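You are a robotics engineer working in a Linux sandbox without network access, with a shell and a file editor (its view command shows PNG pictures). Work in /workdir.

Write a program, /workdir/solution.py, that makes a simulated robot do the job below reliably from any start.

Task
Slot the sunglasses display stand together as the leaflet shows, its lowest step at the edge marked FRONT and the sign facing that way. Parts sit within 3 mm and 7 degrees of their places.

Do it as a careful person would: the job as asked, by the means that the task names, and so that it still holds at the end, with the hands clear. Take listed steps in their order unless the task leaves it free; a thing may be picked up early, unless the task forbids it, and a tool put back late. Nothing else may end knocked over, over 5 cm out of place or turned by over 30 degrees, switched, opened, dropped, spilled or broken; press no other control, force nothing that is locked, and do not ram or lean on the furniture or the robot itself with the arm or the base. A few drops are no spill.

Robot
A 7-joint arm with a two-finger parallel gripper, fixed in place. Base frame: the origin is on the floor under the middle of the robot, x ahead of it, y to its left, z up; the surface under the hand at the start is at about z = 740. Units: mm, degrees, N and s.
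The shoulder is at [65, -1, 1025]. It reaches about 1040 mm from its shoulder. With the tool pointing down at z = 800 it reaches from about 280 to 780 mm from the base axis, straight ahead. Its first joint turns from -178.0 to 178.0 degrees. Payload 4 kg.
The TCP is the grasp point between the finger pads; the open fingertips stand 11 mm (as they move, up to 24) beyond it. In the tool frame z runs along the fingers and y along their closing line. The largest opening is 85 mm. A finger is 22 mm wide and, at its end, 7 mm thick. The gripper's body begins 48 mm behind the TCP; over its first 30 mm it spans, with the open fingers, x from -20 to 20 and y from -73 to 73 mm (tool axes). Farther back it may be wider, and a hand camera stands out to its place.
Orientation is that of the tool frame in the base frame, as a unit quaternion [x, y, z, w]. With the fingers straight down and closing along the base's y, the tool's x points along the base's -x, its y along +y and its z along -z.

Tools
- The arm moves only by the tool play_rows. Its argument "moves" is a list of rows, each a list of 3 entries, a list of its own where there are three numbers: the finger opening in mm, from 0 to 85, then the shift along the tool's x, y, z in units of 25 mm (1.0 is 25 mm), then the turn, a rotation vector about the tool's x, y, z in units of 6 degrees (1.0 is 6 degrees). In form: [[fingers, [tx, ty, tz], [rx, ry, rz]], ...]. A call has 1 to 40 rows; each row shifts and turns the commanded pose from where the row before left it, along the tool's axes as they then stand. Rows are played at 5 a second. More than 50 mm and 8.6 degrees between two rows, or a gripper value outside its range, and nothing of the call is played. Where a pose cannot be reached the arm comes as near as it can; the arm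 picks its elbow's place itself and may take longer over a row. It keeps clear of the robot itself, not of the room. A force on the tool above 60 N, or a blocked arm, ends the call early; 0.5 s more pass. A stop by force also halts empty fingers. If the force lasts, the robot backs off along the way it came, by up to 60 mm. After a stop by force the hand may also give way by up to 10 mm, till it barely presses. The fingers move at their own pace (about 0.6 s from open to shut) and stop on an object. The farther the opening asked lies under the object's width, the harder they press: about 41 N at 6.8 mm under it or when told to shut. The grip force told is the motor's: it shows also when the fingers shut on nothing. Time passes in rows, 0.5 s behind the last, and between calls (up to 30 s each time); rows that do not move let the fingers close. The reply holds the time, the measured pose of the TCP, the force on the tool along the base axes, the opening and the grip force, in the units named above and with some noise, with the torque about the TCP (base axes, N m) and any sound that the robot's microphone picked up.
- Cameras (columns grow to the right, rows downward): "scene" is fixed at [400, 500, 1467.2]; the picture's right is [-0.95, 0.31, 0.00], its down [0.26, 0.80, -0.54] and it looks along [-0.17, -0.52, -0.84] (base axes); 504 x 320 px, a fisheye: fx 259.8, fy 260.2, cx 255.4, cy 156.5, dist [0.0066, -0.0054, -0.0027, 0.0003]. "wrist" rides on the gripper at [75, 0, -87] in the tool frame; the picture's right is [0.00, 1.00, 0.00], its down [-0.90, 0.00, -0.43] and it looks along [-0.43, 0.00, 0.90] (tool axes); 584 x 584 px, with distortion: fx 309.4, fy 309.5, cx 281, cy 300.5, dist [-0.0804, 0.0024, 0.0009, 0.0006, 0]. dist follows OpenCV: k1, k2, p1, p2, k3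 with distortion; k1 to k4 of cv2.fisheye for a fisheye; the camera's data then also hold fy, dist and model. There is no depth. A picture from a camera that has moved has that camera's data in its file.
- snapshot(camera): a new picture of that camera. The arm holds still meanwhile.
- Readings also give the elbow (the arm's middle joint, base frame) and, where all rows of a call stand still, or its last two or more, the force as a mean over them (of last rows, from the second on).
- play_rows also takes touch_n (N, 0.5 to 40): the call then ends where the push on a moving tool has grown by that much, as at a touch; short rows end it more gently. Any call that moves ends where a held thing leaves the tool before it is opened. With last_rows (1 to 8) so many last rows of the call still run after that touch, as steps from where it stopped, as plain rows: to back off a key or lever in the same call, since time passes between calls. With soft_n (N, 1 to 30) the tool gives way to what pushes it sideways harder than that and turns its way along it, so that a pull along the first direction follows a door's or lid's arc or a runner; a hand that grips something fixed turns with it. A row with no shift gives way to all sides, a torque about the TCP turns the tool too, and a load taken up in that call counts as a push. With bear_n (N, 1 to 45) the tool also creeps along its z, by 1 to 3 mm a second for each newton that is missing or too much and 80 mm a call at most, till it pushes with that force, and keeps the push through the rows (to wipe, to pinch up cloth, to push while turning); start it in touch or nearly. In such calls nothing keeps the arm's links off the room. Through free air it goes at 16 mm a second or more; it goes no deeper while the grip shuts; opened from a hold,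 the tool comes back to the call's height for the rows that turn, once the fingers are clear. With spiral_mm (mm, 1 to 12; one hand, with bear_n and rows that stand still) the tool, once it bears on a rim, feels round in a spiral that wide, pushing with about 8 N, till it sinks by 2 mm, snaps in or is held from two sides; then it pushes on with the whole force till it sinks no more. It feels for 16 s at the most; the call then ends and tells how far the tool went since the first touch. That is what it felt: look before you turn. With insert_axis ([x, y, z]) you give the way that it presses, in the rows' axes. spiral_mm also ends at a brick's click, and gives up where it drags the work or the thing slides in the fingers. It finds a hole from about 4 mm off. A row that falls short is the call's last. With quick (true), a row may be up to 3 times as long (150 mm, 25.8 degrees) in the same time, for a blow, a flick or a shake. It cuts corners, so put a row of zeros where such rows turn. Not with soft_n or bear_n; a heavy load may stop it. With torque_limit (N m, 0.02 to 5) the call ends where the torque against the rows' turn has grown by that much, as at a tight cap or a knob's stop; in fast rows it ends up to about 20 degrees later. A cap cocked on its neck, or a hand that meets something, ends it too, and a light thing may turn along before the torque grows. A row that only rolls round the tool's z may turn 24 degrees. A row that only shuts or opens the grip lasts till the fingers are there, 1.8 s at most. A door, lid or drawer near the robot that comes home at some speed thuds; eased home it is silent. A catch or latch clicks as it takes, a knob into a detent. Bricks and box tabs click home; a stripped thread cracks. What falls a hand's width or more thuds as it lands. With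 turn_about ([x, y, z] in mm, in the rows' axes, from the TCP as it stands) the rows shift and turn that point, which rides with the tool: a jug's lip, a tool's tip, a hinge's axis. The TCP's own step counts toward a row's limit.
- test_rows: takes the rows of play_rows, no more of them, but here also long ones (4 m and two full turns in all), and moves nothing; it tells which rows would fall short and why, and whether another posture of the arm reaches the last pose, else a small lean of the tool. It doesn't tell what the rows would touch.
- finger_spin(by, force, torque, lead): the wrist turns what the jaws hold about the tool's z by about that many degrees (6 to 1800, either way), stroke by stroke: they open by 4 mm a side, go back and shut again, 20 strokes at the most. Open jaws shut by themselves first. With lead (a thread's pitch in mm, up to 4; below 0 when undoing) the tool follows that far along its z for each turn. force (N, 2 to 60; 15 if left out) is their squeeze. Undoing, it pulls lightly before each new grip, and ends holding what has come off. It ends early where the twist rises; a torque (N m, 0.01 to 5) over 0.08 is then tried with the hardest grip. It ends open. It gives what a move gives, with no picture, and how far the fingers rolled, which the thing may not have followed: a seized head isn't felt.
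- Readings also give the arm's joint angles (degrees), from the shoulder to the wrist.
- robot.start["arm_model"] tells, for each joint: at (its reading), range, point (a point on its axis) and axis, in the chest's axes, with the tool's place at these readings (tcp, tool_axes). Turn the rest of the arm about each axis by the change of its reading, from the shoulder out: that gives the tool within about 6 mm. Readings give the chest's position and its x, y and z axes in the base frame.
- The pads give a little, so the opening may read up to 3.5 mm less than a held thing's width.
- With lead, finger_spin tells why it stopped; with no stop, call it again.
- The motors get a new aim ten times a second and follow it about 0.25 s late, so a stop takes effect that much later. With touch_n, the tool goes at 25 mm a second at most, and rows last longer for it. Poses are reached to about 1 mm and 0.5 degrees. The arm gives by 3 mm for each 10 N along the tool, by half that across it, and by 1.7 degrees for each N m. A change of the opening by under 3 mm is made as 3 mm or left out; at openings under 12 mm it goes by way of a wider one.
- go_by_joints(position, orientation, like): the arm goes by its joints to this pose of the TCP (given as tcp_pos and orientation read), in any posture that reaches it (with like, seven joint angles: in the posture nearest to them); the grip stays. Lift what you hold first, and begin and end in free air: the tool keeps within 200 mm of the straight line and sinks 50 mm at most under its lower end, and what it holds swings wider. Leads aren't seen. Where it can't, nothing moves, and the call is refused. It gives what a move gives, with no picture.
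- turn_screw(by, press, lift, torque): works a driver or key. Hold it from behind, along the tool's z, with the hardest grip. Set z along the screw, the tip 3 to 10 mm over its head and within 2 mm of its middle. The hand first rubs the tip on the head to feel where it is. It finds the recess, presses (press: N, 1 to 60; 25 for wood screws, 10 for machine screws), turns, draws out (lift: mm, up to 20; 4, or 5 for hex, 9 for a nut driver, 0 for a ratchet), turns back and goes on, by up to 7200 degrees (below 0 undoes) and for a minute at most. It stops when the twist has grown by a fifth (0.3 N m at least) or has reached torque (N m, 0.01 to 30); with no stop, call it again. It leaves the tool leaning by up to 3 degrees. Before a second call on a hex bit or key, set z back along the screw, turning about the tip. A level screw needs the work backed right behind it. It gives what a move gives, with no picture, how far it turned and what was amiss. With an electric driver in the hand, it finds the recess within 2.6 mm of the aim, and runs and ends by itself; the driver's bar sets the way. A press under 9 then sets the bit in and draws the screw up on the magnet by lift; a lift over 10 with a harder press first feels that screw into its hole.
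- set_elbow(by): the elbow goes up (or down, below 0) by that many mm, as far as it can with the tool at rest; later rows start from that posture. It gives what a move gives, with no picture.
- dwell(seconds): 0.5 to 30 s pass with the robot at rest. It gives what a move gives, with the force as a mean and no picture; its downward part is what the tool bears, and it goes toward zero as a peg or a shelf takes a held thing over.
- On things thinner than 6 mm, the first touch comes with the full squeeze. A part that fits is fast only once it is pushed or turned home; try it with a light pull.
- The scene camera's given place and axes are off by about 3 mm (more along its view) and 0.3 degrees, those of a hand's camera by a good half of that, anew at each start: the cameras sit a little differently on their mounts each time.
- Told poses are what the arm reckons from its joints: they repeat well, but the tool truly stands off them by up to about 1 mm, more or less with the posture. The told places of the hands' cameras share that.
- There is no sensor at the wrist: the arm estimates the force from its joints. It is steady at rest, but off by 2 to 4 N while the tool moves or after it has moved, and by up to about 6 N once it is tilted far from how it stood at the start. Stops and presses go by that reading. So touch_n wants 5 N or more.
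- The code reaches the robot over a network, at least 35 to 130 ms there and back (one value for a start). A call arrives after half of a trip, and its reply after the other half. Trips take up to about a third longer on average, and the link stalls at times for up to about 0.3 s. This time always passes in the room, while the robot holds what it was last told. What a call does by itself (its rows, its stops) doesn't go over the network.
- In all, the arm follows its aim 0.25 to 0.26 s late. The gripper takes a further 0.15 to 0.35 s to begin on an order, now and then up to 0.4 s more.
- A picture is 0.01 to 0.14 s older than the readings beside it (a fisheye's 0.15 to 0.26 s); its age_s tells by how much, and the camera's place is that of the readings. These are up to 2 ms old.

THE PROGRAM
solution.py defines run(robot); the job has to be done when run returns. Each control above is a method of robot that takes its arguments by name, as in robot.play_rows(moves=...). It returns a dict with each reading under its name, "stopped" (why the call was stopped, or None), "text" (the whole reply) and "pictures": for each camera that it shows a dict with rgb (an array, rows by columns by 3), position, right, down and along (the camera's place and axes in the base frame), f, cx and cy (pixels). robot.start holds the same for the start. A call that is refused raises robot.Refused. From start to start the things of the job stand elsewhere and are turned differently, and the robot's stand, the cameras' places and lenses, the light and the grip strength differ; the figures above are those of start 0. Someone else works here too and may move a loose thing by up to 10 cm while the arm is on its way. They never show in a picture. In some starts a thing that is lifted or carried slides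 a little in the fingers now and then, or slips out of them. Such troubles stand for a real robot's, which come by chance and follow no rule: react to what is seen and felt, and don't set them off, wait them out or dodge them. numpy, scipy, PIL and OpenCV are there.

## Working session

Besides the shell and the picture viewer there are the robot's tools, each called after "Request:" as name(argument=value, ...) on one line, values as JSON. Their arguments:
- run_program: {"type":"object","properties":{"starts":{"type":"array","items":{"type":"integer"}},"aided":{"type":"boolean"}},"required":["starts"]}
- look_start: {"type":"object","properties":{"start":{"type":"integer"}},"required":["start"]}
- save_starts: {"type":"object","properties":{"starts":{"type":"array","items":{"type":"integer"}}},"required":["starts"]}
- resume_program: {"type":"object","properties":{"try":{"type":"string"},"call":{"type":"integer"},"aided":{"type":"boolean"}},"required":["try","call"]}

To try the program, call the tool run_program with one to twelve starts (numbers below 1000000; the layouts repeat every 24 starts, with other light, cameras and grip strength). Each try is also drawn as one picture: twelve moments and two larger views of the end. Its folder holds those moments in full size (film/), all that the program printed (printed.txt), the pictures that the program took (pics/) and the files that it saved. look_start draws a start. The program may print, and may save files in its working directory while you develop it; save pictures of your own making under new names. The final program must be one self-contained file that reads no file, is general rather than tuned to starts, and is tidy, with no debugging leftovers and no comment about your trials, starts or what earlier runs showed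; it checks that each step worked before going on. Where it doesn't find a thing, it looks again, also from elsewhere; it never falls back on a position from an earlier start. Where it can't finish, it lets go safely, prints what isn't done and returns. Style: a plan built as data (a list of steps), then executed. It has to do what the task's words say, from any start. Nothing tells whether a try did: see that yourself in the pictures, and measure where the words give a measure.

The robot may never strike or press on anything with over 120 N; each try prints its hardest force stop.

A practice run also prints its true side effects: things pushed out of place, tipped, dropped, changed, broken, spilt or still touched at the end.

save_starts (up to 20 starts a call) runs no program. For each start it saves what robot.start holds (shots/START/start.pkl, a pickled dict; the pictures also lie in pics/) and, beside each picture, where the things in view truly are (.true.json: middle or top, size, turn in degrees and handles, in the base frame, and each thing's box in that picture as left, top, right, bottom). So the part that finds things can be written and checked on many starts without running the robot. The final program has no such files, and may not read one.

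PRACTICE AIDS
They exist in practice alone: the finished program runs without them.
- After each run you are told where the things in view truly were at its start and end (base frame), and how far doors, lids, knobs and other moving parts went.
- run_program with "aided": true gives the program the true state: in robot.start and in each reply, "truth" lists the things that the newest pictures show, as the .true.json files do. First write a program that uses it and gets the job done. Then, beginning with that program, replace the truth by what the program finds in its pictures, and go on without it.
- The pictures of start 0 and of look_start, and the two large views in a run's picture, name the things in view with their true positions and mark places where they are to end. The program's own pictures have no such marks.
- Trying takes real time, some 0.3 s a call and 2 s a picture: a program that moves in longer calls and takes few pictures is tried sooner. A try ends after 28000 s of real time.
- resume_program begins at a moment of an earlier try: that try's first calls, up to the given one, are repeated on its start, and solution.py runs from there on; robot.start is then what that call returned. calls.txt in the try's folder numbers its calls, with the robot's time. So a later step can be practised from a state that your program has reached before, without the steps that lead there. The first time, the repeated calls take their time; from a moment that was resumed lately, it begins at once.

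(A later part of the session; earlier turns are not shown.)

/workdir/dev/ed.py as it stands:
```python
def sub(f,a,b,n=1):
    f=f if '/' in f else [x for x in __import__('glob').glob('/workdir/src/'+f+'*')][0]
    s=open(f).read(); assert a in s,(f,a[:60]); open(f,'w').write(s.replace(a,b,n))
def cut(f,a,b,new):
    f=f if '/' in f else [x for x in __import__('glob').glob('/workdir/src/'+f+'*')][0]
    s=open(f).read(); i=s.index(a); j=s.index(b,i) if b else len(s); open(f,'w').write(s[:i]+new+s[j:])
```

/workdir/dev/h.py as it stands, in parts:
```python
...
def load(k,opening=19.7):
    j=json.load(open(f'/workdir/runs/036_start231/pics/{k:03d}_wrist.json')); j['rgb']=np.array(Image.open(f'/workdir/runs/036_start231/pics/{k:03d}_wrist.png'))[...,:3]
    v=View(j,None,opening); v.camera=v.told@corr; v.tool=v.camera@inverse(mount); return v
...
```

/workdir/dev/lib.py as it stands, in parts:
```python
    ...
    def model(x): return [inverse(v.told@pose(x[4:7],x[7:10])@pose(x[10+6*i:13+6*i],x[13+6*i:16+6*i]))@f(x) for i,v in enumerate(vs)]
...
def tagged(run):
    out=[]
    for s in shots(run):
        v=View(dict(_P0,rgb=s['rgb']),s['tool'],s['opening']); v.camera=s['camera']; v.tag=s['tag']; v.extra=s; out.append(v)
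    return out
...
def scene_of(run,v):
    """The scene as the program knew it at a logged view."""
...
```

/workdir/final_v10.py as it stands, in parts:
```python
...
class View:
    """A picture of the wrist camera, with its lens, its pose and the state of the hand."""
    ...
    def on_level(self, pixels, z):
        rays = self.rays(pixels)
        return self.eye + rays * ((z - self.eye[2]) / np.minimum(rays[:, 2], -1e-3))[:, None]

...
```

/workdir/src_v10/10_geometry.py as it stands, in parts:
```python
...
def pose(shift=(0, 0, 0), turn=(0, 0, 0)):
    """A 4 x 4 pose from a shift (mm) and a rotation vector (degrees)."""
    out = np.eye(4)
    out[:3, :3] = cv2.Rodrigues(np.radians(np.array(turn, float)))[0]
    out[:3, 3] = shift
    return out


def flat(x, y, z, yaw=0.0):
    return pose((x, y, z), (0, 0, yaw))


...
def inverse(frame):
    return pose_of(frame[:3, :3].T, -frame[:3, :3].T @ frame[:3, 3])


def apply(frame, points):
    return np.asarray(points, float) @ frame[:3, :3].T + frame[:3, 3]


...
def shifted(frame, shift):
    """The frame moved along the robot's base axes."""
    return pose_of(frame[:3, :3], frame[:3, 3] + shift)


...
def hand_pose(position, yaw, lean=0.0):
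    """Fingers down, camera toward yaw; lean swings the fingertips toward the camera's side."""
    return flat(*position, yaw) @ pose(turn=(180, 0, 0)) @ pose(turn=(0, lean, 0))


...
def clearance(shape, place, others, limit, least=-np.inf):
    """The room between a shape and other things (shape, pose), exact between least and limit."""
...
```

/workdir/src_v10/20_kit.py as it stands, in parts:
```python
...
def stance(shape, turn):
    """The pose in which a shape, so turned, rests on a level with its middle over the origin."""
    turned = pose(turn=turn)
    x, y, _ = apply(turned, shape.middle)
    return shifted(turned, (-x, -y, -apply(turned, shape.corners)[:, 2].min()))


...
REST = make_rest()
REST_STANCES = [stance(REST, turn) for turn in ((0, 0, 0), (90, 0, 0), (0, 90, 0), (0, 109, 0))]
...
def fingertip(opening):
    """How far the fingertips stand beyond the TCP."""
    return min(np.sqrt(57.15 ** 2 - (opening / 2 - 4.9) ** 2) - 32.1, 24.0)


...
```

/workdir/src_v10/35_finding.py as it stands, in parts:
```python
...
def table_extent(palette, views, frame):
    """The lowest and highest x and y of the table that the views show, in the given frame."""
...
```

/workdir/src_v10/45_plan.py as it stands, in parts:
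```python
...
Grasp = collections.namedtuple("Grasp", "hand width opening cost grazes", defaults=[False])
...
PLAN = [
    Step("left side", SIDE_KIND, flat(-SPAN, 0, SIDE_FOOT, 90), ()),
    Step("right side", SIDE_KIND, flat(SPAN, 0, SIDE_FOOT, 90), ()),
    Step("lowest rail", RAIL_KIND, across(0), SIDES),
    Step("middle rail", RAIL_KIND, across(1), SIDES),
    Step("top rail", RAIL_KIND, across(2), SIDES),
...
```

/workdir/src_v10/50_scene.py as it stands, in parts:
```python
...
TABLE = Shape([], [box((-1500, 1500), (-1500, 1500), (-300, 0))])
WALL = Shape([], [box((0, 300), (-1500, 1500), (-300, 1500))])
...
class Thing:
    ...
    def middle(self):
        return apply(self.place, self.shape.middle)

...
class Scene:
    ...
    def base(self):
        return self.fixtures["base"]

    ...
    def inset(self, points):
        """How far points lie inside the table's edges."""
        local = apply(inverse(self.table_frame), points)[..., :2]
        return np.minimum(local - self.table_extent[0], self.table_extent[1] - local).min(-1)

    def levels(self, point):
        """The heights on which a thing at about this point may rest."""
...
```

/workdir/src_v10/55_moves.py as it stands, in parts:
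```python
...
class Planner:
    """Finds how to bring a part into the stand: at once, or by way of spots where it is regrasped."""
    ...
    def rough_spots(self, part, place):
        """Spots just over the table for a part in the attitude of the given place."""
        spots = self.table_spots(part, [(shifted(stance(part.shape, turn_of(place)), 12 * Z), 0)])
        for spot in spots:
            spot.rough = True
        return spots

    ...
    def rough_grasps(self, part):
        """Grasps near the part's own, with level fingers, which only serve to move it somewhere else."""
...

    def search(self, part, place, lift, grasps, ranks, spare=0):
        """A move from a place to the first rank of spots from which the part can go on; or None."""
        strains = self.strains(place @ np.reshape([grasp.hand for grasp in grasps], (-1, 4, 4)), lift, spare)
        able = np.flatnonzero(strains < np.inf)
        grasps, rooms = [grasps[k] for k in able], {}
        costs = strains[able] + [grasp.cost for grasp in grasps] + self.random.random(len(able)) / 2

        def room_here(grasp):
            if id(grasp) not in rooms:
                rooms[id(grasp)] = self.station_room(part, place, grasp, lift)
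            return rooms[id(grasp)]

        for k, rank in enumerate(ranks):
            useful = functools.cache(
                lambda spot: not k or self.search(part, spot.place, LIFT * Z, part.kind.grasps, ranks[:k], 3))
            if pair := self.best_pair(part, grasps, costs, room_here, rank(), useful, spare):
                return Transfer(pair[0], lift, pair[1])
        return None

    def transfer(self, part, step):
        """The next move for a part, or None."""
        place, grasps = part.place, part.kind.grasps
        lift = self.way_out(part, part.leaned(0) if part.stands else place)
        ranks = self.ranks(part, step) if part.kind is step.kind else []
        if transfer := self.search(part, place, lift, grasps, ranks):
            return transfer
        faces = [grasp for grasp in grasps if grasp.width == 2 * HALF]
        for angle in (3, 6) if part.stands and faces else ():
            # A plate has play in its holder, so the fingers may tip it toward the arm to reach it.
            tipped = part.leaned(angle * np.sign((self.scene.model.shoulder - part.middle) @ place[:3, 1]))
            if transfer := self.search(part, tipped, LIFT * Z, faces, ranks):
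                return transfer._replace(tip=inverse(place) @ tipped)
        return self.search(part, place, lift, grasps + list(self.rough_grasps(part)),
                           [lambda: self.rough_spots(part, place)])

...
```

View /workdir/dev/a.png

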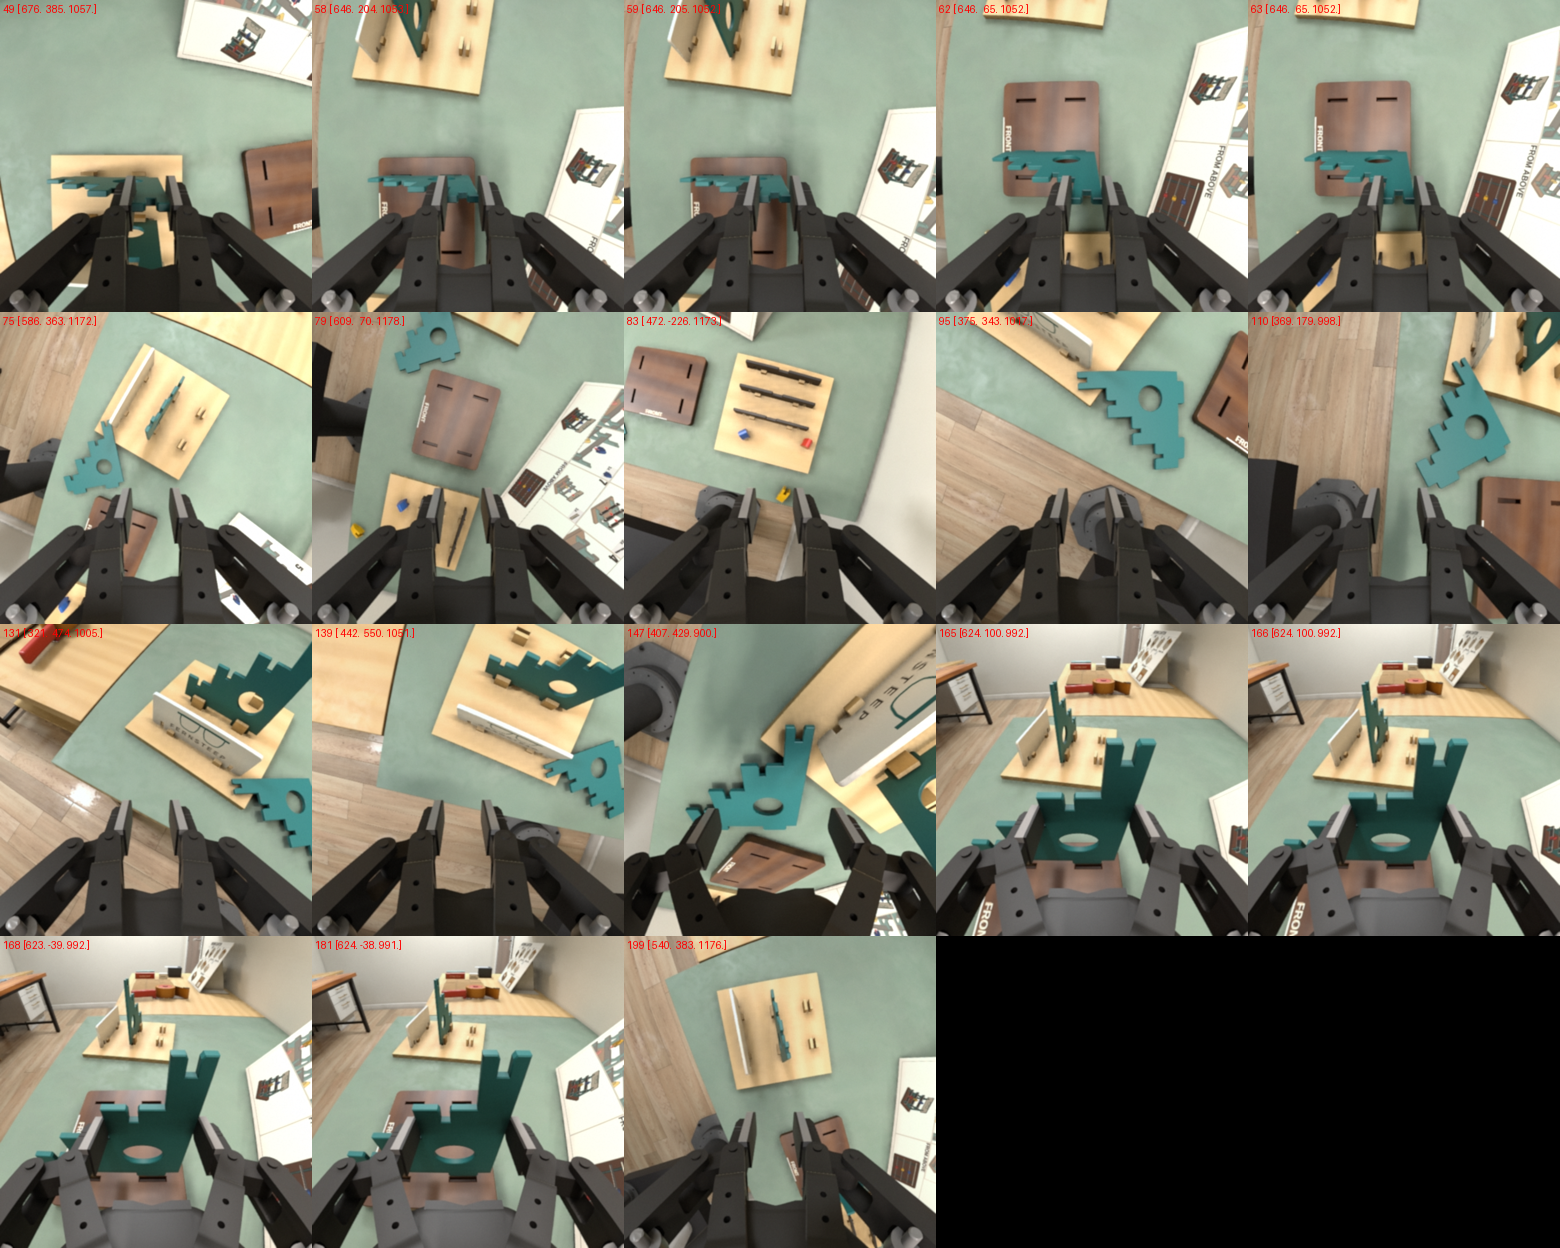

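```bash
cd /workdir; sed -n '/^def table_extent/,/^def /p' src/35_finding.py; grep -n "class View" -A42 src/30_vision.py; grep -n "def rest_grasps" -A28 src/45_plan.py; grep -n "REST = \|^REST" src/20_kit.py; python3 - <<'EOF'
from PIL import Image
ims=[Image.open(f'/workdir/runs/049_start285/pics/{k}_wrist.png').convert('RGB') for k in ('626','680')]
im=Image.new('RGB',(1168,584)); [im.paste(p,(584*i,0)) for i,p in enumerate(ims)]; im.save('/workdir/dev/a.png')
EOF
```

```text
def table_extent(palette, views, frame):
    """The lowest and highest x and y of the table that the views show, in the given frame."""
    points = level_points(TABLE_Z)
    chart = np.max([view.sample(palette.mask(view, "table"), view.project(points), 0) for view in views], 0)
    bare = cv2.morphologyEx((chart > 0.5).astype(np.uint8), cv2.MORPH_OPEN, np.ones((7, 7)))
    _, labels, stats, _ = cv2.connectedComponentsWithStats(bare)
    large = 1 + np.flatnonzero(stats[1:, cv2.CC_STAT_AREA] > 0.1 * stats[1:, cv2.CC_STAT_AREA].max())
    local = apply(inverse(frame), points[np.isin(labels, large)])[:, :2]
    return np.percentile(local, (0.1, 99.9), axis=0)


class Blob:
    """A patch of one colour at about a given height, against which a convex outline can be tried."""

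    def __init__(self, palette, view, pixels, z):
        self.view, self.area, self.centre = view, len(pixels), pixels.mean(0)
        self.point = view.on_level(self.centre, z)[0]
        pad = int(40 * view.focal[0] / np.linalg.norm(self.point - view.eye))
        self.corner = np.maximum(pixels.min(0) - pad, 0)
        right, bottom = pixels.max(0) + pad
        ground = palette.mask(view, "table") + 0.5 * palette.mask(view, "wood") + 0.15
        ground[view.rgb[..., 1] > CLIPPED] = 0
        self.worth = -ground[self.corner[1]:bottom, self.corner[0]:right]
        self.worth[tuple((pixels - self.corner).T[::-1])] = 0.85

    def outline(self, corners):
        return cv2.convexHull(self.view.project(corners).astype(np.float32))[:, 0]

    def covered(self, corners):
        """The worth of each pixel within the outline of these corners."""
        inside = np.zeros(self.worth.shape, np.uint8)
        cv2.fillConvexPoly(inside, np.rint((self.outline(corners) - self.corner) * 16).astype(np.int32),
                           1, shift=4)
        return self.worth[inside > 0]

    def score(self, corners):
        """1 where the outline of these corners covers the blob and no background."""
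        return self.covered(corners).sum() / (0.85 * self.area)

    def beyond(self, corners):
        """The share of the blob that lies outside the outline of these corners."""
        return 1 - (self.covered(corners) > 0).sum() / self.area


def outline_score(blobs, shape, place):
3:class View:
4-    """A picture of the wrist camera, with its lens, its pose and the state of the hand."""
5-
6-    def __init__(self, picture, tool, opening):
7-        self.rgb = np.asarray(picture["rgb"], np.float32)
8-        axes = np.column_stack([picture[k] for k in ("right", "down", "along")])
9-        self.told = pose_of(Rotation.from_matrix(axes).as_matrix(), picture["position"])
10-        self.camera = self.told
11-        self.focal = np.array([picture["f"], picture.get("fy", picture["f"])])
12-        self.centre = np.array([picture["cx"], picture["cy"]])
13-        self.dist = np.array(picture["dist"], float)
14-        self.tool, self.opening = tool, opening
15-
16-    @property
17-    def eye(self):
18-        return self.camera[:3, 3]
19-
20-    def lens(self, local):
21-        """Pixels of points given in the camera's frame."""
22-        x, y, z = np.moveaxis(local, -1, 0)
23-        k1, k2, p1, p2, k3 = self.dist
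24-        x, y = x / np.maximum(z, 1e-3), y / np.maximum(z, 1e-3)
25-        r2 = x * x + y * y
26-        gain = 1 + r2 * (k1 + r2 * (k2 + r2 * k3))
27-        u = x * gain + 2 * p1 * x * y + p2 * (r2 + 2 * x * x)
28-        v = y * gain + 2 * p2 * x * y + p1 * (r2 + 2 * y * y)
29-        ahead = (z > 1) & (r2 < 3.2)
30-        return np.where(ahead[..., None], np.stack([u, v], -1) * self.focal + self.centre, -1e4)
31-
32-    def project(self, points):
33-        return self.lens(apply(inverse(self.camera), points))
34-
35-    def rays(self, pixels):
36-        """Unit directions, in base axes, through pixels."""
37-        matrix = np.array([[self.focal[0], 0, self.centre[0]],
38-                           [0, self.focal[1], self.centre[1]], [0, 0, 1]])
39-        plain = cv2.undistortPoints(np.asarray(pixels, float).reshape(-1, 1, 2), matrix, self.dist)
40-        local = np.c_[plain[:, 0], np.ones(len(plain))]
41-        return local / np.linalg.norm(local, axis=1, keepdims=True) @ self.camera[:3, :3].T
42-
43-    def on_level(self, pixels, z):
44-        rays = self.rays(pixels)
45-        return self.eye + rays * ((z - self.eye[2]) / np.minimum(rays[:, 2], -1e-3))[:, None]
55:def rest_grasps():
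56-    """Grasps on a nose rest: high on its gables, or from all round by gables, flanks or ends."""
57-    grasps = [grasp for spare in (10, 6) for grasp in
58-              pinches(flat(0, 0, 27), 5, 20, spare, 10 - spare, range(-24, 37, 12))]
59-    pairs = ((flat(0, 0, 17), 20, 8), (flat(0, 0, 13, 90), 22, 9), (pose(20 * Z, 90 * X), 40, 20))
60-    for (frame, width, cost), depth in itertools.product(pairs, (5, 2.5, 0, -2.5)):
61-        grasps += pinches(frame, depth, width, 9, cost + 1.5 * (5 - depth))
62-    return grasps
63-
64-
65-def across(step):
66-    """Where a rail or the sign sits in the notches of one of the sides' steps."""
67-    _, y, top = STEPS[step]
68-    return flat(0, y, SIDE_FOOT + top + CROSS_FOOT)
69-
70-
71-RAIL_GRASPS = cross_grasps(30, [(x, 15) for x in (0, -14, 14, -27, 27)] + [(-45, 23), (45, 23)],
72-                           (-81, -64, -52, -40, -28, 28, 40, 52, 64, 81))
73-SIGN_GRASPS = cross_grasps(66, [(x, 48) for x in (0, -25, 25)], (-76, -60, -45, -28, -10, 10, 28, 45, 60, 76))
74-REST_GRASPS = rest_grasps()
75-SIDE_KIND = Kind("side", SIDE, ("teal",), side_grasps(), 12, False, SIDE_HOLDERS)
76-RAIL_KIND = Kind("rail", RAIL, ("black", "grey"), RAIL_GRASPS, 30, True, RAIL_HOLDERS)
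77-SIGN_KIND = Kind("sign", SIGN, ("white", "cream"), SIGN_GRASPS, 30, False, SIGN_HOLDERS)
78-PLATE_KINDS = [SIGN_KIND, SIDE_KIND, RAIL_KIND]
79-REST_KINDS = [Kind(f"{colour} nose rest", REST, (colour,), REST_GRASPS, 20, True)
80-              for colour in ("red", "yellow", "blue")]
81-ON_SEAT = flat(0, 0, SEAT - REST_SLOT)
82-# How a rest may sit, from its place on the seat: well, caught on the seat's rim, or tipped into it.
83-PERCHES = [pose(REST.middle + (way * x, 0, z), way * tilt * Y) @ pose(-REST.middle) for way in (-1, 1)
15:REST_SLOT = 12.0
121:REST = make_rest()
122:REST_STANCES = [stance(REST, turn) for turn in ((0, 0, 0), (90, 0, 0), (0, 90, 0), (0, 109, 0))]
```

View /workdir/dev/a.png

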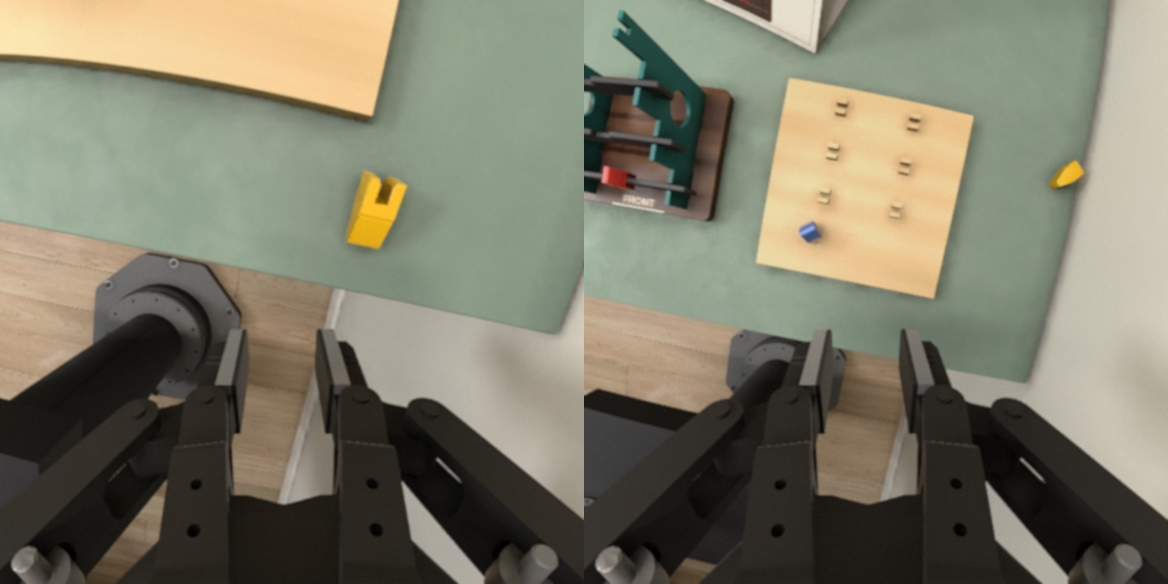

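```bash
cd /workdir; python3 - <<'EOF'
import json, numpy as np
from PIL import Image
import final_v10 as S
def view(k):
    j=json.load(open(f'runs/049_start285/pics/{k}_wrist.json')); j['rgb']=np.array(Image.open(f'runs/049_start285/pics/{k}_wrist.png').convert('RGB')); return S.View(j,None,30)
v=view(626); print('corner',v.on_level([(559,333),(583,268)],740)); print('skirt foot',v.on_level([(332,291),(279,500)],0)); 
for z in (60,80,100): print('skirt top',z,v.on_level([(344,293),(288,500)],z))
v=view(680); print('edge',v.on_level([(1028-584,380),(1078-584,190),(1108-584,20)],740)); print('rest',v.on_level([(1050-584,182),(1084-584,172),(1075-584,160)],755))
EOF
cat dev/lib.py | head -70; grep -n "HAND_BULK\|def hand_hull" -A3 src/20_kit.py | head -40
```

```text
corner [[ 352.08667455 -495.18119457  740.        ]
 [ 399.72752969 -493.98779545  740.        ]]
skirt foot [[ 2.18360913e+02 -4.84207588e+02  0.00000000e+00]
 [-6.17679962e+02 -4.95439667e+02 -1.13686838e-13]]
skirt top 60 [[ 230.4086719  -507.09063267   60.        ]
 [-546.74278618 -513.65079198   60.        ]]
skirt top 80 [[ 233.83272251 -502.02781734   80.        ]
 [-525.50641703 -508.43761775   80.        ]]
skirt top 100 [[ 237.25677312 -496.96500202  100.        ]
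 [-504.27004787 -503.22444351  100.        ]]
edge [[ 356.99382759 -496.37040083  740.        ]
 [ 641.60921865 -494.49960438  740.        ]
 [ 900.45660935 -492.34779828  740.        ]]
rest [[ 636.40196959 -442.59892546  755.        ]
 [ 661.9534718  -487.70851614  755.        ]
 [ 674.20949519 -470.89004431  755.        ]]
import glob,pickle,json,sys,time
exec('\n\n'.join(open(f).read() for f in sorted(glob.glob('/workdir/src/*.py'))))
def shots(run):
    S=pickle.load(open(f'/workdir/runs/{run}/shots.pkl','rb'))
    for s in S:
        if 'rgb' in s and s['rgb'].ndim<3: s['rgb']=cv2.imdecode(s['rgb'],1)
    return S
def draw(view,items,scale=3,crop=None,gamma=0.75):
    im=(255*(view.rgb[...,::-1]/255.)**gamma).astype('u1')
    im=cv2.resize(im,None,fx=scale,fy=scale,interpolation=cv2.INTER_CUBIC)
    allp=[]
    for it in items:
        shape,place=it[:2]; others=it[2] if len(it)>2 else []
        P=apply(place,shape.points); seen=view.unhidden(P,[(shape,place,-.15)]+others)
        for u in view.project(P[seen]):
            allp.append(u); cv2.circle(im,tuple(np.rint(((u+.5)*scale-.5)*16).astype(int)),16,(255,0,255),-1,cv2.LINE_AA,4)
    if crop=='auto' and allp:
        a=np.array(allp); crop=(*np.maximum(a.min(0)-15,0),*(a.max(0)+15))
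    if crop is not None and crop!='auto':
        c=(np.array(crop)*scale).astype(int); im=im[c[1]:c[3],c[0]:c[2]]
    return im
def tile(ims,cols,path='/workdir/dev/a.png'):
    H=max(i.shape[0] for i in ims);W=max(i.shape[1] for i in ims)
    ims=[np.pad(i,((0,H-i.shape[0]),(0,W-i.shape[1]),(0,0))) for i in ims]
    while len(ims)%cols: ims.append(ims[0]*0)
    cv2.imwrite(path,np.vstack([np.hstack(ims[k:k+cols]) for k in range(0,len(ims),cols)]))
np.set_printoptions(precision=2,suppress=True,linewidth=170)
def views(run,idx=None):
    out=[]
    for s in shots(run):
        if 'wrist' in s['pictures']:
            v=View(s['pictures']['wrist']); v.tool=v.told@inverse(MOUNT); v.opening=s.get('grip',85.2); out.append(v)
    return out if idx is None else [out[i] for i in idx]
def handof(v,m=3): return (hand_shape(round(v.opening)),v.camera@inverse(MOUNT),m)
def fitpart(shape,place,vs,doubt,others=[],search=True):
    c=pose(shape.middle)
    f=lambda x: place@c@pose(x[:3],x[3:6])@inverse(c)
    m=align([(v,shape,[handof(v)]+others) for v in vs],lambda x:[inverse(v.camera)@f(x) for v in vs],doubt,search)
    return f(m.values),m
def calib(vs,place):
    f=lambda x: place@pose(x[:3],(0,0,x[3]))
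    def model(x): return [inverse(v.told@pose(x[4:7],x[7:10])@pose(x[10+6*i:13+6*i],x[13+6*i:16+6*i]))@f(x) for i,v in enumerate(vs)]
    m=align([(v,BASE,[handof(v)]) for v in vs],lambda x:model(np.r_[x,np.zeros(6*len(vs))]),[3,3,1,1,2,2,2,.2,.2,.2])
    x0=np.r_[m.values,np.zeros(6*len(vs))]
    m=align([(v,BASE,[handof(v)]) for v in vs],lambda x:model(x0+x),[3,3,1,1,2,2,2,.2,.2,.2]+[.2,.2,.2,.02,.02,.02]*len(vs),False)
    x=x0+m.values
    return f(x),x,m
def calibrated(run,idx,B):
    vs=views(run); P,x,m=calib([vs[i] for i in idx],B)
    for v in vs: v.camera=v.told@pose(x[4:7],x[7:10])
    return vs,P
def edge_report(shape,items,normal=Y,minn=6):
    acc={}
    for v,place,others in items:
        t=Trace(v,shape,place,[handof(v)]+others,5)
        if not len(t.points): continue
        miss,w=t.nearest(np.zeros(len(t.points)))
        idx=[np.flatnonzero((shape.points==p).all(1))[0] for p in t.points]
        for i,k in enumerate(idx):
            p,tg=shape.points[k],shape.tangents[k]
            n=np.cross(normal,tg)
            if np.linalg.norm(n)<.9 or abs(miss[i])>3 or w[i]<.4: continue
            if np.abs(n).max()<.999: continue
            ax=np.abs(n).argmax(); n=np.eye(3)[ax]
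            g=(v.project(apply(place,p+.1*n))-t.pixels[i])@t.normals[i]/.1
            if abs(g)>.6: acc.setdefault(('xyz'[ax],round(p[ax],1)),[]).append(miss[i]/g)
    print('; '.join(f'{k[0]}={k[1]}: {k[1]+np.median(d):.2f} ({len(d)},{np.std(d):.1f})' for k,d in sorted(acc.items()) if len(d)>=minn))
_P0=pickle.load(open('/workdir/shots/0/start.pkl','rb'))['pictures']['wrist']
def tagged(run):
    out=[]
163:HAND_BULK = [drum(43, (-78, -90)), drum(55, (-81, -110)), drum(50, (-110, -350)),
164-             apply(MOUNT, box((-26, 26), (-26, 26), (-34, 4))),
165-             box((30, 85), (-26, 26), (-150, -105)), box((30, 90), (-52, 52), (-215, -150))]
166-
--
169:def hand_hull(opening):
170-    """The whole hand, with its camera and the wrist behind it."""
171:    return Shape([], hand_shape(opening).solids + HAND_BULK)
```

```bash
cd /workdir; sed -n '/^def tagged/,$p' dev/lib.py; ls runs/*/shots.pkl | awk -F/ '{print $2}' | tail -60 | tr '\n' ' '; sed -n 1,54p src/45_plan.py; sed -n '/^def hand_shape/,/^HAND_BULK/p' src/20_kit.py; grep -n "def make_rest" -A16 src/20_kit.py; grep -n "def hand_pose" -A8 src/*.py
```

```text
def tagged(run):
    out=[]
    for s in shots(run):
        v=View(dict(_P0,rgb=s['rgb']),s['tool'],s['opening']); v.camera=s['camera']; v.tag=s['tag']; v.extra=s; out.append(v)
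    return out
def startof(s): return pickle.load(open(f'/workdir/shots/{s}/start.pkl','rb'))
def truthof(s):
    T={}
    for f in glob.glob(f'/workdir/shots/{s}/pics/*.true.json'):
        for t in json.load(open(f))['things']: T[(t['name'],tuple(t['centre']))]=t
    return list(T.values())
def startview(s):
    st=startof(s); return View(st['pictures']['wrist'],pose_of(Rotation.from_quat(st['orientation']).as_matrix(),st['tcp_pos']),85.)
def truth_scene(s,upto=0):
    st=startof(s); sc=Scene(Kinematics(st)); T=truthof(s)
    b=[t for t in T if t['name']=='display base']
    if not b: return None
    B=flat(*b[0]['centre'][:2],740,b[0]['yaw']); sc.fixtures['base']=Thing(BASE,B)
    sc.table_frame=B; sc.table_extent=np.array([[-590,-226],[595,500]]); sc.fixtures['wall']=Thing(WALL,B@pose((595,0,0)))
    P=B@flat(290,-20,0); Q=B@flat(-350,-20,0); L=B@flat(0,205,0)
    for t in T:
        F=flat(*t['centre'][:2],740,t['yaw'])
        if t['name'].startswith('right'): P=F
        if t['name'].startswith('left'): Q=F
        if 'leaflet' in t['name']: L=F@pose((0,-96,0))
    sc.fixtures.update({'rail board':Thing(RAIL_BOARD,P),'side board':Thing(SIDE_BOARD,Q),'leaflet':Thing(LEAFLET,L)})
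    sc.loose=[Thing(SIDE,Q@flat(0,h.y,12),SIDE_KIND) for h in SIDE_HOLDERS]+[Thing(RAIL,P@flat(0,h.y,12),RAIL_KIND) for h in RAIL_HOLDERS]+[Thing(SIGN,Q@flat(0,-80,12),SIGN_KIND)]
    for k in REST_KINDS:
        t=[t for t in T if t['name']==k.name][0]; z=t['centre'][2]
        i=0 if t['tilt']<20 else 3 if t['tilt']>100 else 2 if z==751 else 1
        sc.loose.append(Thing(REST,flat(*t['centre'][:2],752 if z>765 else 740,t['yaw']+(90 if i==1 else 0))@REST_STANCES[i],k))
    return sc
def show(run,idx,cols=3,size=500,overlay=True,crop=None):
    vs=tagged(run); ims=[]
    for i in idx:
        v=vs[i]; e=v.extra; items=[(globals()[n],p) for n,p,k,l in e['things'] if len(globals()[n].points)]
        if e['load']: items.append((globals()[e['load'][0]],v.tool@e['load'][1]))
        im=draw(v,items if overlay else [],2,crop); im=cv2.resize(im,(size,size*im.shape[0]//im.shape[1]),interpolation=cv2.INTER_AREA)
        cv2.putText(im,f'{i} {v.tag[:28]}',(5,15),0,.5,(0,0,255)); ims.append(im)
    tile(ims,cols)
def scene_of(run,v):
    """The scene as the program knew it at a logged view."""
    s=int(run.split('start')[-1]); sc=Scene(Kinematics(startof(s%24))); K={k.name:k for k in PLATE_KINDS+REST_KINDS}
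    N={'BASE':'base','RAIL_BOARD':'rail board','SIDE_BOARD':'side board','LEAFLET':'leaflet','WALL':'wall','TABLE':'table','COLUMN':'column'}
    for n,p,k,l in v.extra['things']:
        t=Thing(globals()[n],p,K.get(k))
        if not k: sc.fixtures[N[n]]=t
        elif l: sc.loose.append(t)
        else: t.step=PLAN[len(sc.built)]; sc.built[t.step.name]=t
    sc.table_frame=sc.base.place; sc.table_extent=v.extra.get('extent',np.array([[-590,-226],[595,500]]))
    return sc
def eyes_of(run,v):
    e=Surveyor(None,scene_of(run,v)); e.palette=Palette(tagged(run)[0]); return e
def simulate(sc,step,part,tool):
    pl=Planner(sc); line=''; t0=time.time(); ok=False
    for k in range(5):
        f=pl.transfer(part,step)
        if not f: line+=' FAIL'; break
        g,lift,spot,tip=f; target=spot.place; part.place=part.place@tip; line+=' T%.0f'%turn_of(tip)[0] if gap(tip,pose())[1]>1 else ''
        try:
            p1=sc.path(tool,part.place@g.hand@pose(-APPROACH*Z),g.opening)
            sc.loose.remove(part); sc.load=part; part.hold=inverse(g.hand)
            p2=sc.path(shifted(part.place@g.hand,lift),shifted(target@g.hand,spot.rise),g.width)
        except Trouble: pass
        if not(p1 and p2): line+=' NOPATH'; p1=p2=[]
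        a,b=leans_of(part.place@g.hand)[0],leans_of(target@g.hand)[0]
        line+=' '+('' if spot.step else 'R' if spot.rough else 'H' if spot.entry else 'U' if target[2,2]>.9 else 'L')+f'{a:.0f}'+(f'>{b:.0f}' if abs(a-b)>3 else '')+(f'w{g.width}' if g.width not in (6,20,24) else '')+('~' if np.linalg.norm(lift)>33 else '')+(f'({len(p1)}{len(p2)})' if max(len(p1),len(p2))>3 else '')
        sc.load=None; tool=target@g.hand@pose(-APPROACH*Z); part.place=target
        if part not in sc.loose: sc.loose.append(part)
        if spot.step: ok=True; break
        if spot.rough: part.place=flat(*part.middle[:2],spot.ties[0][0].place[2,3]+18*(spot.ties[0][0].shape is BASE),yaw_of(target[:,0]))@stance(part.shape,(90 if target[2,1]>0 else -90)*X)
        elif target[2,2]>.9 and part.shape is REST: part.place=flat(*target[:2,3],740,yaw_of(target[:,0]))
    sc.loose.remove(part); part.place=pl.stand_spots(step)[0].place; part.step=step; sc.built[step.name]=part
    return line+(f'[{time.time()-t0:.0f}s]' if time.time()-t0>6 else ''),tool
035_start216 035_start217 035_start218 035_start219 039_start231 040_start212 040_start214 040_start225 041_start232 041_start233 041_start234 041_start235 041_start236 041_start237 041_start238 041_start239 041_start240 041_start241 041_start242 041_start243 043_start240 043_start244 043_start245 043_start246 043_start247 043_start248 043_start249 043_start250 043_start251 043_start252 043_start253 043_start254 044_start0 044_start11 044_start14 044_start19 044_start20 044_start22 044_start250 044_start3 044_start5 044_start8 046_start256 046_start258 046_start259 047_start267 047_start268 047_start269 047_start270 047_start271 047_start272 047_start273 047_start274 047_start275 047_start276 047_start278 048_start257 048_start260 048_start265 048_start270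 # ---------------------------------------------------------------- kinds of parts and the plan

Grasp = collections.namedtuple("Grasp", "hand width opening cost grazes", defaults=[False])
Step = collections.namedtuple("Step", "name kind place onto")


class Kind:
    """A kind of part: its grasps, how deep it enters the stand, and the holders it comes in."""

    def __init__(self, name, shape, colours, grasps, entry, reversible, holders=()):
        self.name, self.shape, self.colours, self.grasps = name, shape, colours, grasps
        self.entry, self.holders = entry, holders
        self.turns = [pose(), HALF_TURN] if reversible else [pose()]
        self.hands = np.array([grasp.hand for grasp in grasps])


def pinches(frame, depth, width, spare, cost, leans=range(-180, 180, 5)):
    """Grasps from all round the frame's y axis, with the fingertips this deep beyond it."""
    reach = pose((depth - fingertip(width)) * Z)
    return [Grasp(frame @ hand_pose((0, 0, 0), yaw, lean) @ reach, width, width + spare, cost)
            for yaw, lean in itertools.product((0, 180), leans)]


def skims(frame, width, spare, cost):
    """Grasps on the edges of a plate that lies flat in the frame, with the pads grazing the ground."""
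    return [grasp._replace(grazes=True)
            for face in (frame, frame @ pose(turn=180 * X)) for lean in range(-55, 56, 5)
            for grasp in pinches(face @ pose(11 * abs(np.sin(np.radians(lean))) * Z),
                                 0, width, spare, cost, [lean])]


def side_grasps():
    """Grasps on the edges of a side's post; for when it lies flat, also on those of its steps."""
    grasps = [grasp for lean in range(-60, 81, 5) for grasp in
              pinches(flat(66, 0, 160, 90), 22, 24, 16, abs(lean - 28) / 2, [lean])]
    for x, z, width, spare, cost in ((66, 145, 24, 16, 36), (44, 107, 68, 14, 26)):
        grasps += pinches(flat(x, 0, z + 6, 90), 6, width, spare, cost)
        grasps += skims(flat(x, 0, z, 90) @ pose(turn=90 * Y), width, spare, cost + 4)
    return grasps + skims(pose((-45, 0, 27), 90 * X), 54, 14, 40)


def cross_grasps(height, face_spots, edge_spots):
    """Grasps on a rail's or the sign's faces, and on its long edges for when it lies flat."""
    grasps = []
    for (x, z), depth, spare in itertools.product(face_spots, (11, 5), (12, 8)):
        cost = abs(x) / 5 + (11 - depth) / 2 + 12 - spare
        grasps += pinches(flat(x, 0, z), depth, 6, spare, cost, range(-180, 180, 6))
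    for x in edge_spots:
        frame = pose((x, 0, height / 2), 90 * X)
        grasps += pinches(frame, 8, height, 14, 10 + abs(x) / 5)
        grasps += skims(frame, height, 14, 15 + abs(x) / 5)
    return grasps


def hand_shape(opening):
    """The fingers, their links and the palm, with the rims of the pads as edges."""
    inner, tip = opening / 2, fingertip(opening)
    edges, solids = [], [box((-20, 20), (-40, 40), (-80, -48))]
    for way in (-1, 1):
        def piece(half, outline):
            return np.array([(x, way * y, z) for x in (-half, half) for y, z in outline])

        root = tip - PAD_LENGTH
        solids += [
            piece(11, [(inner, tip), (inner + 7, tip), (inner + 7, root), (inner, root)]),
            piece(8, [(inner, tip - 3), (inner + 12, tip - 3), (inner + 16, root), (inner, root)]),
            piece(19.5, [(inner + 1, root - 2), (inner + 15, root), (19, -70), (5, -70)]),
            piece(14, [(inner + 4, root), (inner + 30, root - 6), (inner + 33, root - 14),
                       (62 + inner / 4, -78), (10, -78)])]
        edges += ring([(x, way * inner, z) for x, z in ((11, root), (11, tip), (-11, tip), (-11, root))])
    return Shape(edges, solids, 2.0)


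def drum(radius, zs):
    return np.array([(x, y, z) for x, y in arc((0, 0), radius, 0, 360, 10)[:-1] for z in zs])


HAND_BULK = [drum(43, (-78, -90)), drum(55, (-81, -110)), drum(50, (-110, -350)),
76:def make_rest():
77-    """A slotted block under a wedge that overhangs it a little; its two gables are flat."""
78-    half = [(10.2, 0), (10.2, 17.5), (10.9, 19.2), (4, 38.7), (2.8, 39.8)]
79-    edges = plate_edges(mirrored(half), 9.75, mirrored([(10.8, 18.6), (3.5, 39.5)]))
80-    slot = mirrored([(9.75, 0), (3.9, 0), (3.4, 2), (3.4, REST_SLOT)])
81-    for x in (-10.2, 10.2):
82-        points = [(x, y, z) for y, z in slot]
83-        edges += list(zip(points, points[1:]))
84-    return Shape(edges, [prism(mirrored(half[:2] + [(10.2, 20)]), 9.75),
85-                         prism(mirrored([(10.3, 17.7)] + half[2:]), 9.75)], 2.0)
86-
87-
88-def make_board(holders):
89-    """A parts board with blocks that hold plates upright."""
90-    def rim(xs, ys, z):
91-        return ring([(xs[i], ys[j], z) for i, j in ((0, 0), (1, 0), (1, 1), (0, 1))])
92-
src/10_geometry.py:74:def hand_pose(position, yaw, lean=0.0):
src/10_geometry.py-75-    """Fingers down, camera toward yaw; lean swings the fingertips toward the camera's side."""
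src/10_geometry.py-76-    return flat(*position, yaw) @ pose(turn=(180, 0, 0)) @ pose(turn=(0, lean, 0))
src/10_geometry.py-77-
src/10_geometry.py-78-
src/10_geometry.py-79-# ---------------------------------------------------------------- shapes
src/10_geometry.py-80-
src/10_geometry.py-81-def box(xs, ys, zs):
src/10_geometry.py-82-    """A convex solid as its corners."""
```

```bash
cd /workdir/dev; cat > cover.py <<'EOF'
from lib import *
import copy
def scene_for(run,built):
    vs=tagged(run)
    v=next(v for v in vs if sum(1 for n,p,k,l in v.extra['things'] if k and not l)==built and not v.extra['load'] and len(v.extra['things'])>=16)
    return scene_of(run,v)
def drop(sc,part,rng,xs=(-300,600),ys=(-226,200)):
    for _ in range(500):
        q=apply(sc.table_frame,(rng.uniform(*xs),rng.uniform(*ys),0)); lv=sc.levels(q)
        st=REST_STANCES[rng.integers(4)] if part.shape is REST else stance(part.shape,rng.choice((-90,90))*X)
        place=flat(*q[:2],lv[0],rng.uniform(0,360))@st
        place=shifted(place,(q-apply(place,part.shape.middle))*(1,1,0))
        others=[(t.shape,shifted(t.place,10*sc.table_frame[:3,0]) if t.shape is WALL else t.place) for t in sc.things if t is not part and t.shape is not TABLE]
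        if clearance(part.shape,shifted(place,1*Z),others,2)>0.3 and sc.inset(q)>8: return place
if __name__=='__main__':
    run=sys.argv[1]; built=int(sys.argv[2]); n=int(sys.argv[3]); rng=np.random.default_rng(1)
    sc=scene_for(run,built); step=PLAN[built]; part=next(p for p in sc.loose if p.kind is step.kind); pl=Planner(sc); bad=[]; kinds=collections.Counter(); t0=time.time()
    xs=tuple(map(float,sys.argv[4].split(','))) if len(sys.argv)>4 else (-300,600)
    for i in range(n):
        part.place=drop(sc,part,rng,xs); f=pl.transfer(part,step)
        kinds['none' if not f else 'rough' if f.spot.rough else 'ok']+=1
        if not f: bad.append((apply(inverse(sc.table_frame),part.middle)[:2].round().tolist(),round(np.linalg.norm((part.middle-sc.model.shoulder)[:2]))))
    print(run,step.name,dict(kinds),sc.table_extent.round().ravel(),round(time.time()-t0),'s'); print(sorted(bad))
EOF
export OMP_NUM_THREADS=1; (timeout 560 python3 cover.py 041_start237 6 70 > c1.txt 2>&1 &  timeout 560 python3 cover.py 047_start276 6 70 > c2.txt 2>&1; wait); cat c1.txt c2.txt
```

```text
041_start237 yellow nose rest {'none': 8, 'ok': 62} [-595. -227.  597.  514.] 54 s
[([-48.0, -19.0], 523), ([-27.0, -33.0], 504), ([-18.0, 20.0], 553), ([-10.0, 5.0], 537), ([8.0, 6.0], 534), ([29.0, -35.0], 491), ([35.0, -23.0], 502), ([577.0, 40.0], 734)]
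047_start276 yellow nose rest {'ok': 58, 'none': 9, 'rough': 3} [-599. -231.  600.  532.] 52 s
[([-232.0, 184.0], 815), ([-68.0, 99.0], 671), ([-48.0, -19.0], 553), ([-27.0, -33.0], 533), ([-18.0, 20.0], 581), ([8.0, 6.0], 560), ([29.0, -35.0], 516), ([35.0, -23.0], 526), ([577.0, 40.0], 720)]
```

```bash
cd /workdir/dev; cat > landed.py <<'EOF'
import glob,re,ast,numpy as np
rows=[]
for f in sorted(glob.glob('/workdir/runs/*/log.txt')):
    L=open(f).read().split('\n'); base=None; step=None; at=None; seen=False
    for i,l in enumerate(L):
        if m:=re.search(r'calib .*\] \[\s*([-\d.]+)\s+([-\d.]+)\s+[-\d.]+\s*\] ([-\d.]+)$',l): base=[float(x) for x in m.groups()]
        if m:=re.search(r' transfer (.*?) lean',l): step=m.group(1)
        if 'TROUBLE' in l and ('left the tool' in l or 'not in the fingers' in l) and 'rest' in (step or '') and base:
            for l2 in L[i:]:
                if ' survey [' in l2:
                    m=re.search(r"\('%s', \[([-\d., ]+)\]\)"%step,l2)
                    if m:
                        p=np.array(ast.literal_eval(m.group(1))); a=np.radians(base[2]); d=p[:2]-base[:2]
                        rows.append((f.split('/')[3],step[:3],round(d@(np.cos(a),np.sin(a))),round(d@(-np.sin(a),np.cos(a))),p[2],'left' if 'left the' in l else 'notin'))
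                    else: rows.append((f.split('/')[3],step[:3],'-'))
                    break
print(len(rows)); print('; '.join(' '.join(map(str,r)) for r in rows))
EOF
python3 landed.py; cd ..; grep -l "Not done" runs/0[34]*/printed.txt | awk -F/ '{print $2}' | tr '\n' ' '; echo; cat runs/04[259]*/printed.txt | grep "left the tool\|not in the fingers" | cut -d: -f1 | sort | uniq -c
```

```text
43
021_start3 yel 517 -179 750.0 left; 021_start6 red 404 -74 772.0 left; 026_start117 red 371 25 772.0 notin; 032_start17 blu 278 -78 772.0 notin; 032_start23 red -149 -178 750.0 left; 032_start23 red -134 -74 750.0 left; 032_start23 red -116 -124 750.0 left; 033_start125 yel 159 48 762.0 left; 033_start125 blu 135 -64 751.0 left; 033_start132 yel 504 -17 750.0 left; 033_start132 yel 453 -153 750.0 left; 033_start132 blu 38 -136 750.0 left; 033_start18 yel 229 -174 750.0 left; 033_start18 yel 21 157 750.0 left; 034_start113 red -245 43 762.0 left; 034_start113 yel 487 -132 750.0 left; 034_start113 blu 304 -96 772.0 left; 034_start202 red 219 -67 772.0 left; 034_start202 yel 115 -134 760.0 left; 034_start203 red 256 -63 772.0 notin; 034_start204 red 259 -38 762.0 left; 034_start204 red 73 -160 750.0 left; 034_start204 yel 287 -58 772.0 left; 034_start206 blu -99 -157 760.0 left; 035_start208 red 167 -17 762.0 left; 035_start213 red 211 26 762.0 left; 035_start213 blu 75 -200 751.0 left; 041_start232 blu 308 -62 772.0 left; 041_start235 red 391 -61 772.0 notin; 041_start236 blu 396 -73 772.0 notin; 041_start241 yel 303 37 762.0 left; 043_start240 yel 81 -143 750.0 left; 043_start245 yel 124 119 750.0 left; 043_start245 yel 15 -129 760.0 notin; 043_start248 red 439 -205 750.0 left; 043_start253 blu -79 -176 750.0 left; 047_start269 yel -20 -167 750.0 left; 047_start271 red 21 174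 750.0 left; 047_start271 blu 400 -90 772.0 left; 047_start278 yel -123 -137 750.0 left; 047_start278 yel -73 -168 750.0 left; 047_start278 yel -67 -132 750.0 left; 047_start278 yel -205 -81 750.0 left
032_start125 032_start20 033_start113 043_start250 044_start0 044_start11 044_start14 044_start19 044_start20 044_start22 044_start250 044_start3 044_start5 044_start8 046_start256 046_start258 046_start259 048_start257 048_start260 048_start265 048_start270 049_start285 
      6 blue nose rest
      2 left side
      1 middle rail
      1 red nose rest
      1 right side
      1 yellow nose rest
```

```bash
cd /workdir/dev; cat > e_askew.py <<'EOF'
from ed import *
sub('55','''    def search(self, part, place, lift, grasps, ranks, spare=0):''','''    def askew_grasps(self, part):
        """Grasps across a rest in any direction, for where a wall or the arm's reach rules out its own."""
        corners = apply(part.place, part.shape.corners)
        for yaw, lean, along in itertools.product(range(0, 360, 15), (0, -20, 20, -35, 35, 50), (0, -6, 6)):
            ground = flat(*part.middle[:2], corners[:, 2].min(), yaw)
            low, high = np.percentile(apply(inverse(ground), corners)[:, 1], (0, 100))
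            tip = (along, (low + high) / 2, 3 + 11 * abs(np.sin(np.radians(lean))))
            tool = ground @ hand_pose(tip, 0, lean) @ pose(-fingertip(20) * Z)
            yield Grasp(inverse(part.place) @ tool, high - low, high - low + 10, 10 + high - low + abs(along))

    def search(self, part, place, lift, grasps, ranks, spare=0):''')
sub('55','''        return self.search(part, place, lift, grasps + list(self.rough_grasps(part)),
                           [lambda: self.rough_spots(part, place)])''','''        grasps = [*grasps, *self.rough_grasps(part), *(self.askew_grasps(part) if part.shape is REST else ())]
        return self.search(part, place, lift, grasps, [lambda: self.rough_spots(part, place)])''')
EOF
export OMP_NUM_THREADS=1; (timeout 280 python3 cover.py 041_start237 6 40 530,590 > c1.txt 2>&1 &  timeout 280 python3 cover.py 047_start276 6 40 530,590 > c2.txt 2>&1; wait); cat c1.txt c2.txt; python3 e_askew.py;  (timeout 280 python3 cover.py 041_start237 6 40 530,590 > c1.txt 2>&1 &  timeout 280 python3 cover.py 047_start276 6 40 530,590 > c2.txt 2>&1; wait); cat c1.txt c2.txt
```

```text
041_start237 yellow nose rest {'none': 12, 'ok': 27, 'rough': 1} [-595. -227.  597.  514.] 29 s
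[([537.0, 87.0], 746), ([545.0, 99.0], 761), ([553.0, 83.0], 752), ([561.0, 95.0], 766), ([561.0, 179.0], 835), ([567.0, 105.0], 778), ([568.0, 117.0], 788), ([573.0, 130.0], 802), ([576.0, -2.0], 701), ([576.0, 111.0], 789), ([581.0, 141.0], 815), ([585.0, 68.0], 760)]
047_start276 yellow nose rest {'ok': 28, 'none': 8, 'rough': 4} [-599. -231.  600.  532.] 32 s
[([540.0, 187.0], 824), ([560.0, 108.0], 767), ([565.0, -216.0], 528), ([573.0, 5.0], 690), ([573.0, 130.0], 792), ([576.0, -2.0], 686), ([579.0, 65.0], 741), ([580.0, -199.0], 549)]
041_start237 yellow nose rest {'rough': 13, 'ok': 27} [-595. -227.  597.  514.] 30 s
[]
047_start276 yellow nose rest {'ok': 28, 'rough': 12} [-599. -231.  600.  532.] 33 s
[]
```

```bash
cd /workdir; cat dev/mk.sh; dev/mk.sh; awk 'length>110 {print FILENAME": "FNR}' src/*.py
```

```text
#!/bin/bash
# mk.sh [final | drop indices, e.g. 0 3 8] [upto=N]
cd /workdir
python3 - "$@" <<'Q'
import glob,sys
s='\n\n\n'.join(open(f).read().strip('\n') for f in sorted(glob.glob('src/*.py')))+'\n'
if 'final' not in sys.argv:
    s+='\n_DROPS=%r\n'%[int(a) for a in sys.argv[1:] if a.isdigit()]
    s+=''.join('PLAN_%s\n'%a for a in sys.argv[1:] if '=' in a)+open('dev/debug.py').read()
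open('solution.py','w').write(s); compile(s,'solution.py','exec'); print(len(s.split('\n')),'lines')
Q
2634 lines
```

Request:
resume_program(try="049_start285", call=619)

```text
start 285: the program ran to its end; ended at 1202 s after 266 calls; force stops 9, the hardest at 65 N; side effects: none; picture: runs/051_start285/film.png
truly, at the start (base frame, mm): stepped side middle [578.0, 469.0, 838.0], turned 171.0 degrees; stepped side middle [657.0, 456.0, 838.0], turned 171.0 degrees; cross rail middle [553.0, -196.0, 767.0], turned -90.0 degrees; red nose rest middle [519.0, -294.0, 772.0], turned 76.0 degrees; cross rail middle [611.0, -196.0, 767.0], turned -90.0 degrees; yellow nose rest middle [378.0, -273.0, 750.0], turned 162.0 degrees; cross rail middle [669.0, -196.0, 767.0], turned -90.0 degrees; blue nose rest middle [503.0, -141.0, 772.0], turned -143.0 degrees; header sign middle [495.0, 483.0, 785.0], turned -99.0 degrees; display base middle [579.0, 105.0, 749.0], turned -90.0 degrees; left display stand parts board middle [574.0, 470.0, 757.0], turned -99.0 degrees
truly, at the end (base frame, mm): stepped side middle [482.0, 106.0, 844.0], turned 86.0 degrees; stepped side middle [477.0, -34.0, 844.0], turned 86.0 degrees; cross rail middle [535.0, 32.0, 798.0], turned -92.0 degrees; red nose rest middle [536.0, 32.0, 812.0], turned 88.0 degrees; cross rail middle [492.0, 35.0, 836.0], turned -92.0 degrees; cross rail middle [449.0, 39.0, 874.0], turned 88.0 degrees; blue nose rest middle [506.0, -156.0, 772.0], turned -139.0 degrees; header sign middle [495.0, 482.0, 785.0], turned -99.0 degrees; display base middle [505.0, 47.0, 749.0], turned 50.0 degrees; right display stand parts board middle [579.0, -207.0, 751.0], turned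 -87.0 degrees
left side: a move was stopped in row 1: the force on the tool passed its limit at 65 N (the readings are from after the stop); the commanded pose is now the measured one
left side: a move was stopped in row 1: the force on the tool passed its limit at 63 N (the readings are from after the stop); the commanded pose is now the measured one
left side: a move was stopped in row 1: the force on the tool passed its limit at 64 N (the readings are from after the stop); the commanded pose is now the measured one
left side: a move was stopped in row 1: the force on the tool passed its limit at 62 N (the readings are from after the stop); the commanded pose is now the measured one
left side: a move was stopped in row 1: the force on the tool passed its limit at 64 N (the readings are from after the stop); the commanded pose is now the measured one
left side: a move was stopped in row 1: the force on the tool passed its limit at 64 N (the readings are from after the stop); the commanded pose is now the measured one
left side: a move was stopped in row 1: the force on the tool passed its limit at 63 N (the readings are from after the stop); the commanded pose is now the measured one
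left side: a move was stopped in row 1: the force on the tool passed its limit at 63 N (the readings are from after the stop); the commanded pose is now the measured one
left side: a move was stopped in row 1: the force on the tool passed its limit at 64 N (the readings are from after the stop); the commanded pose is now the measured one
left side: the base is not where it was
left side: the base is not where it was
left side: a move was stopped in row 4: the held thing left the tool; the commanded pose is now the measured one
left side: the base is not where it was
left side: the base is not where it was
Not done: left side, right side, lowest rail, middle rail, top rail, red nose rest, yellow nose rest, blue nose rest, sign
```

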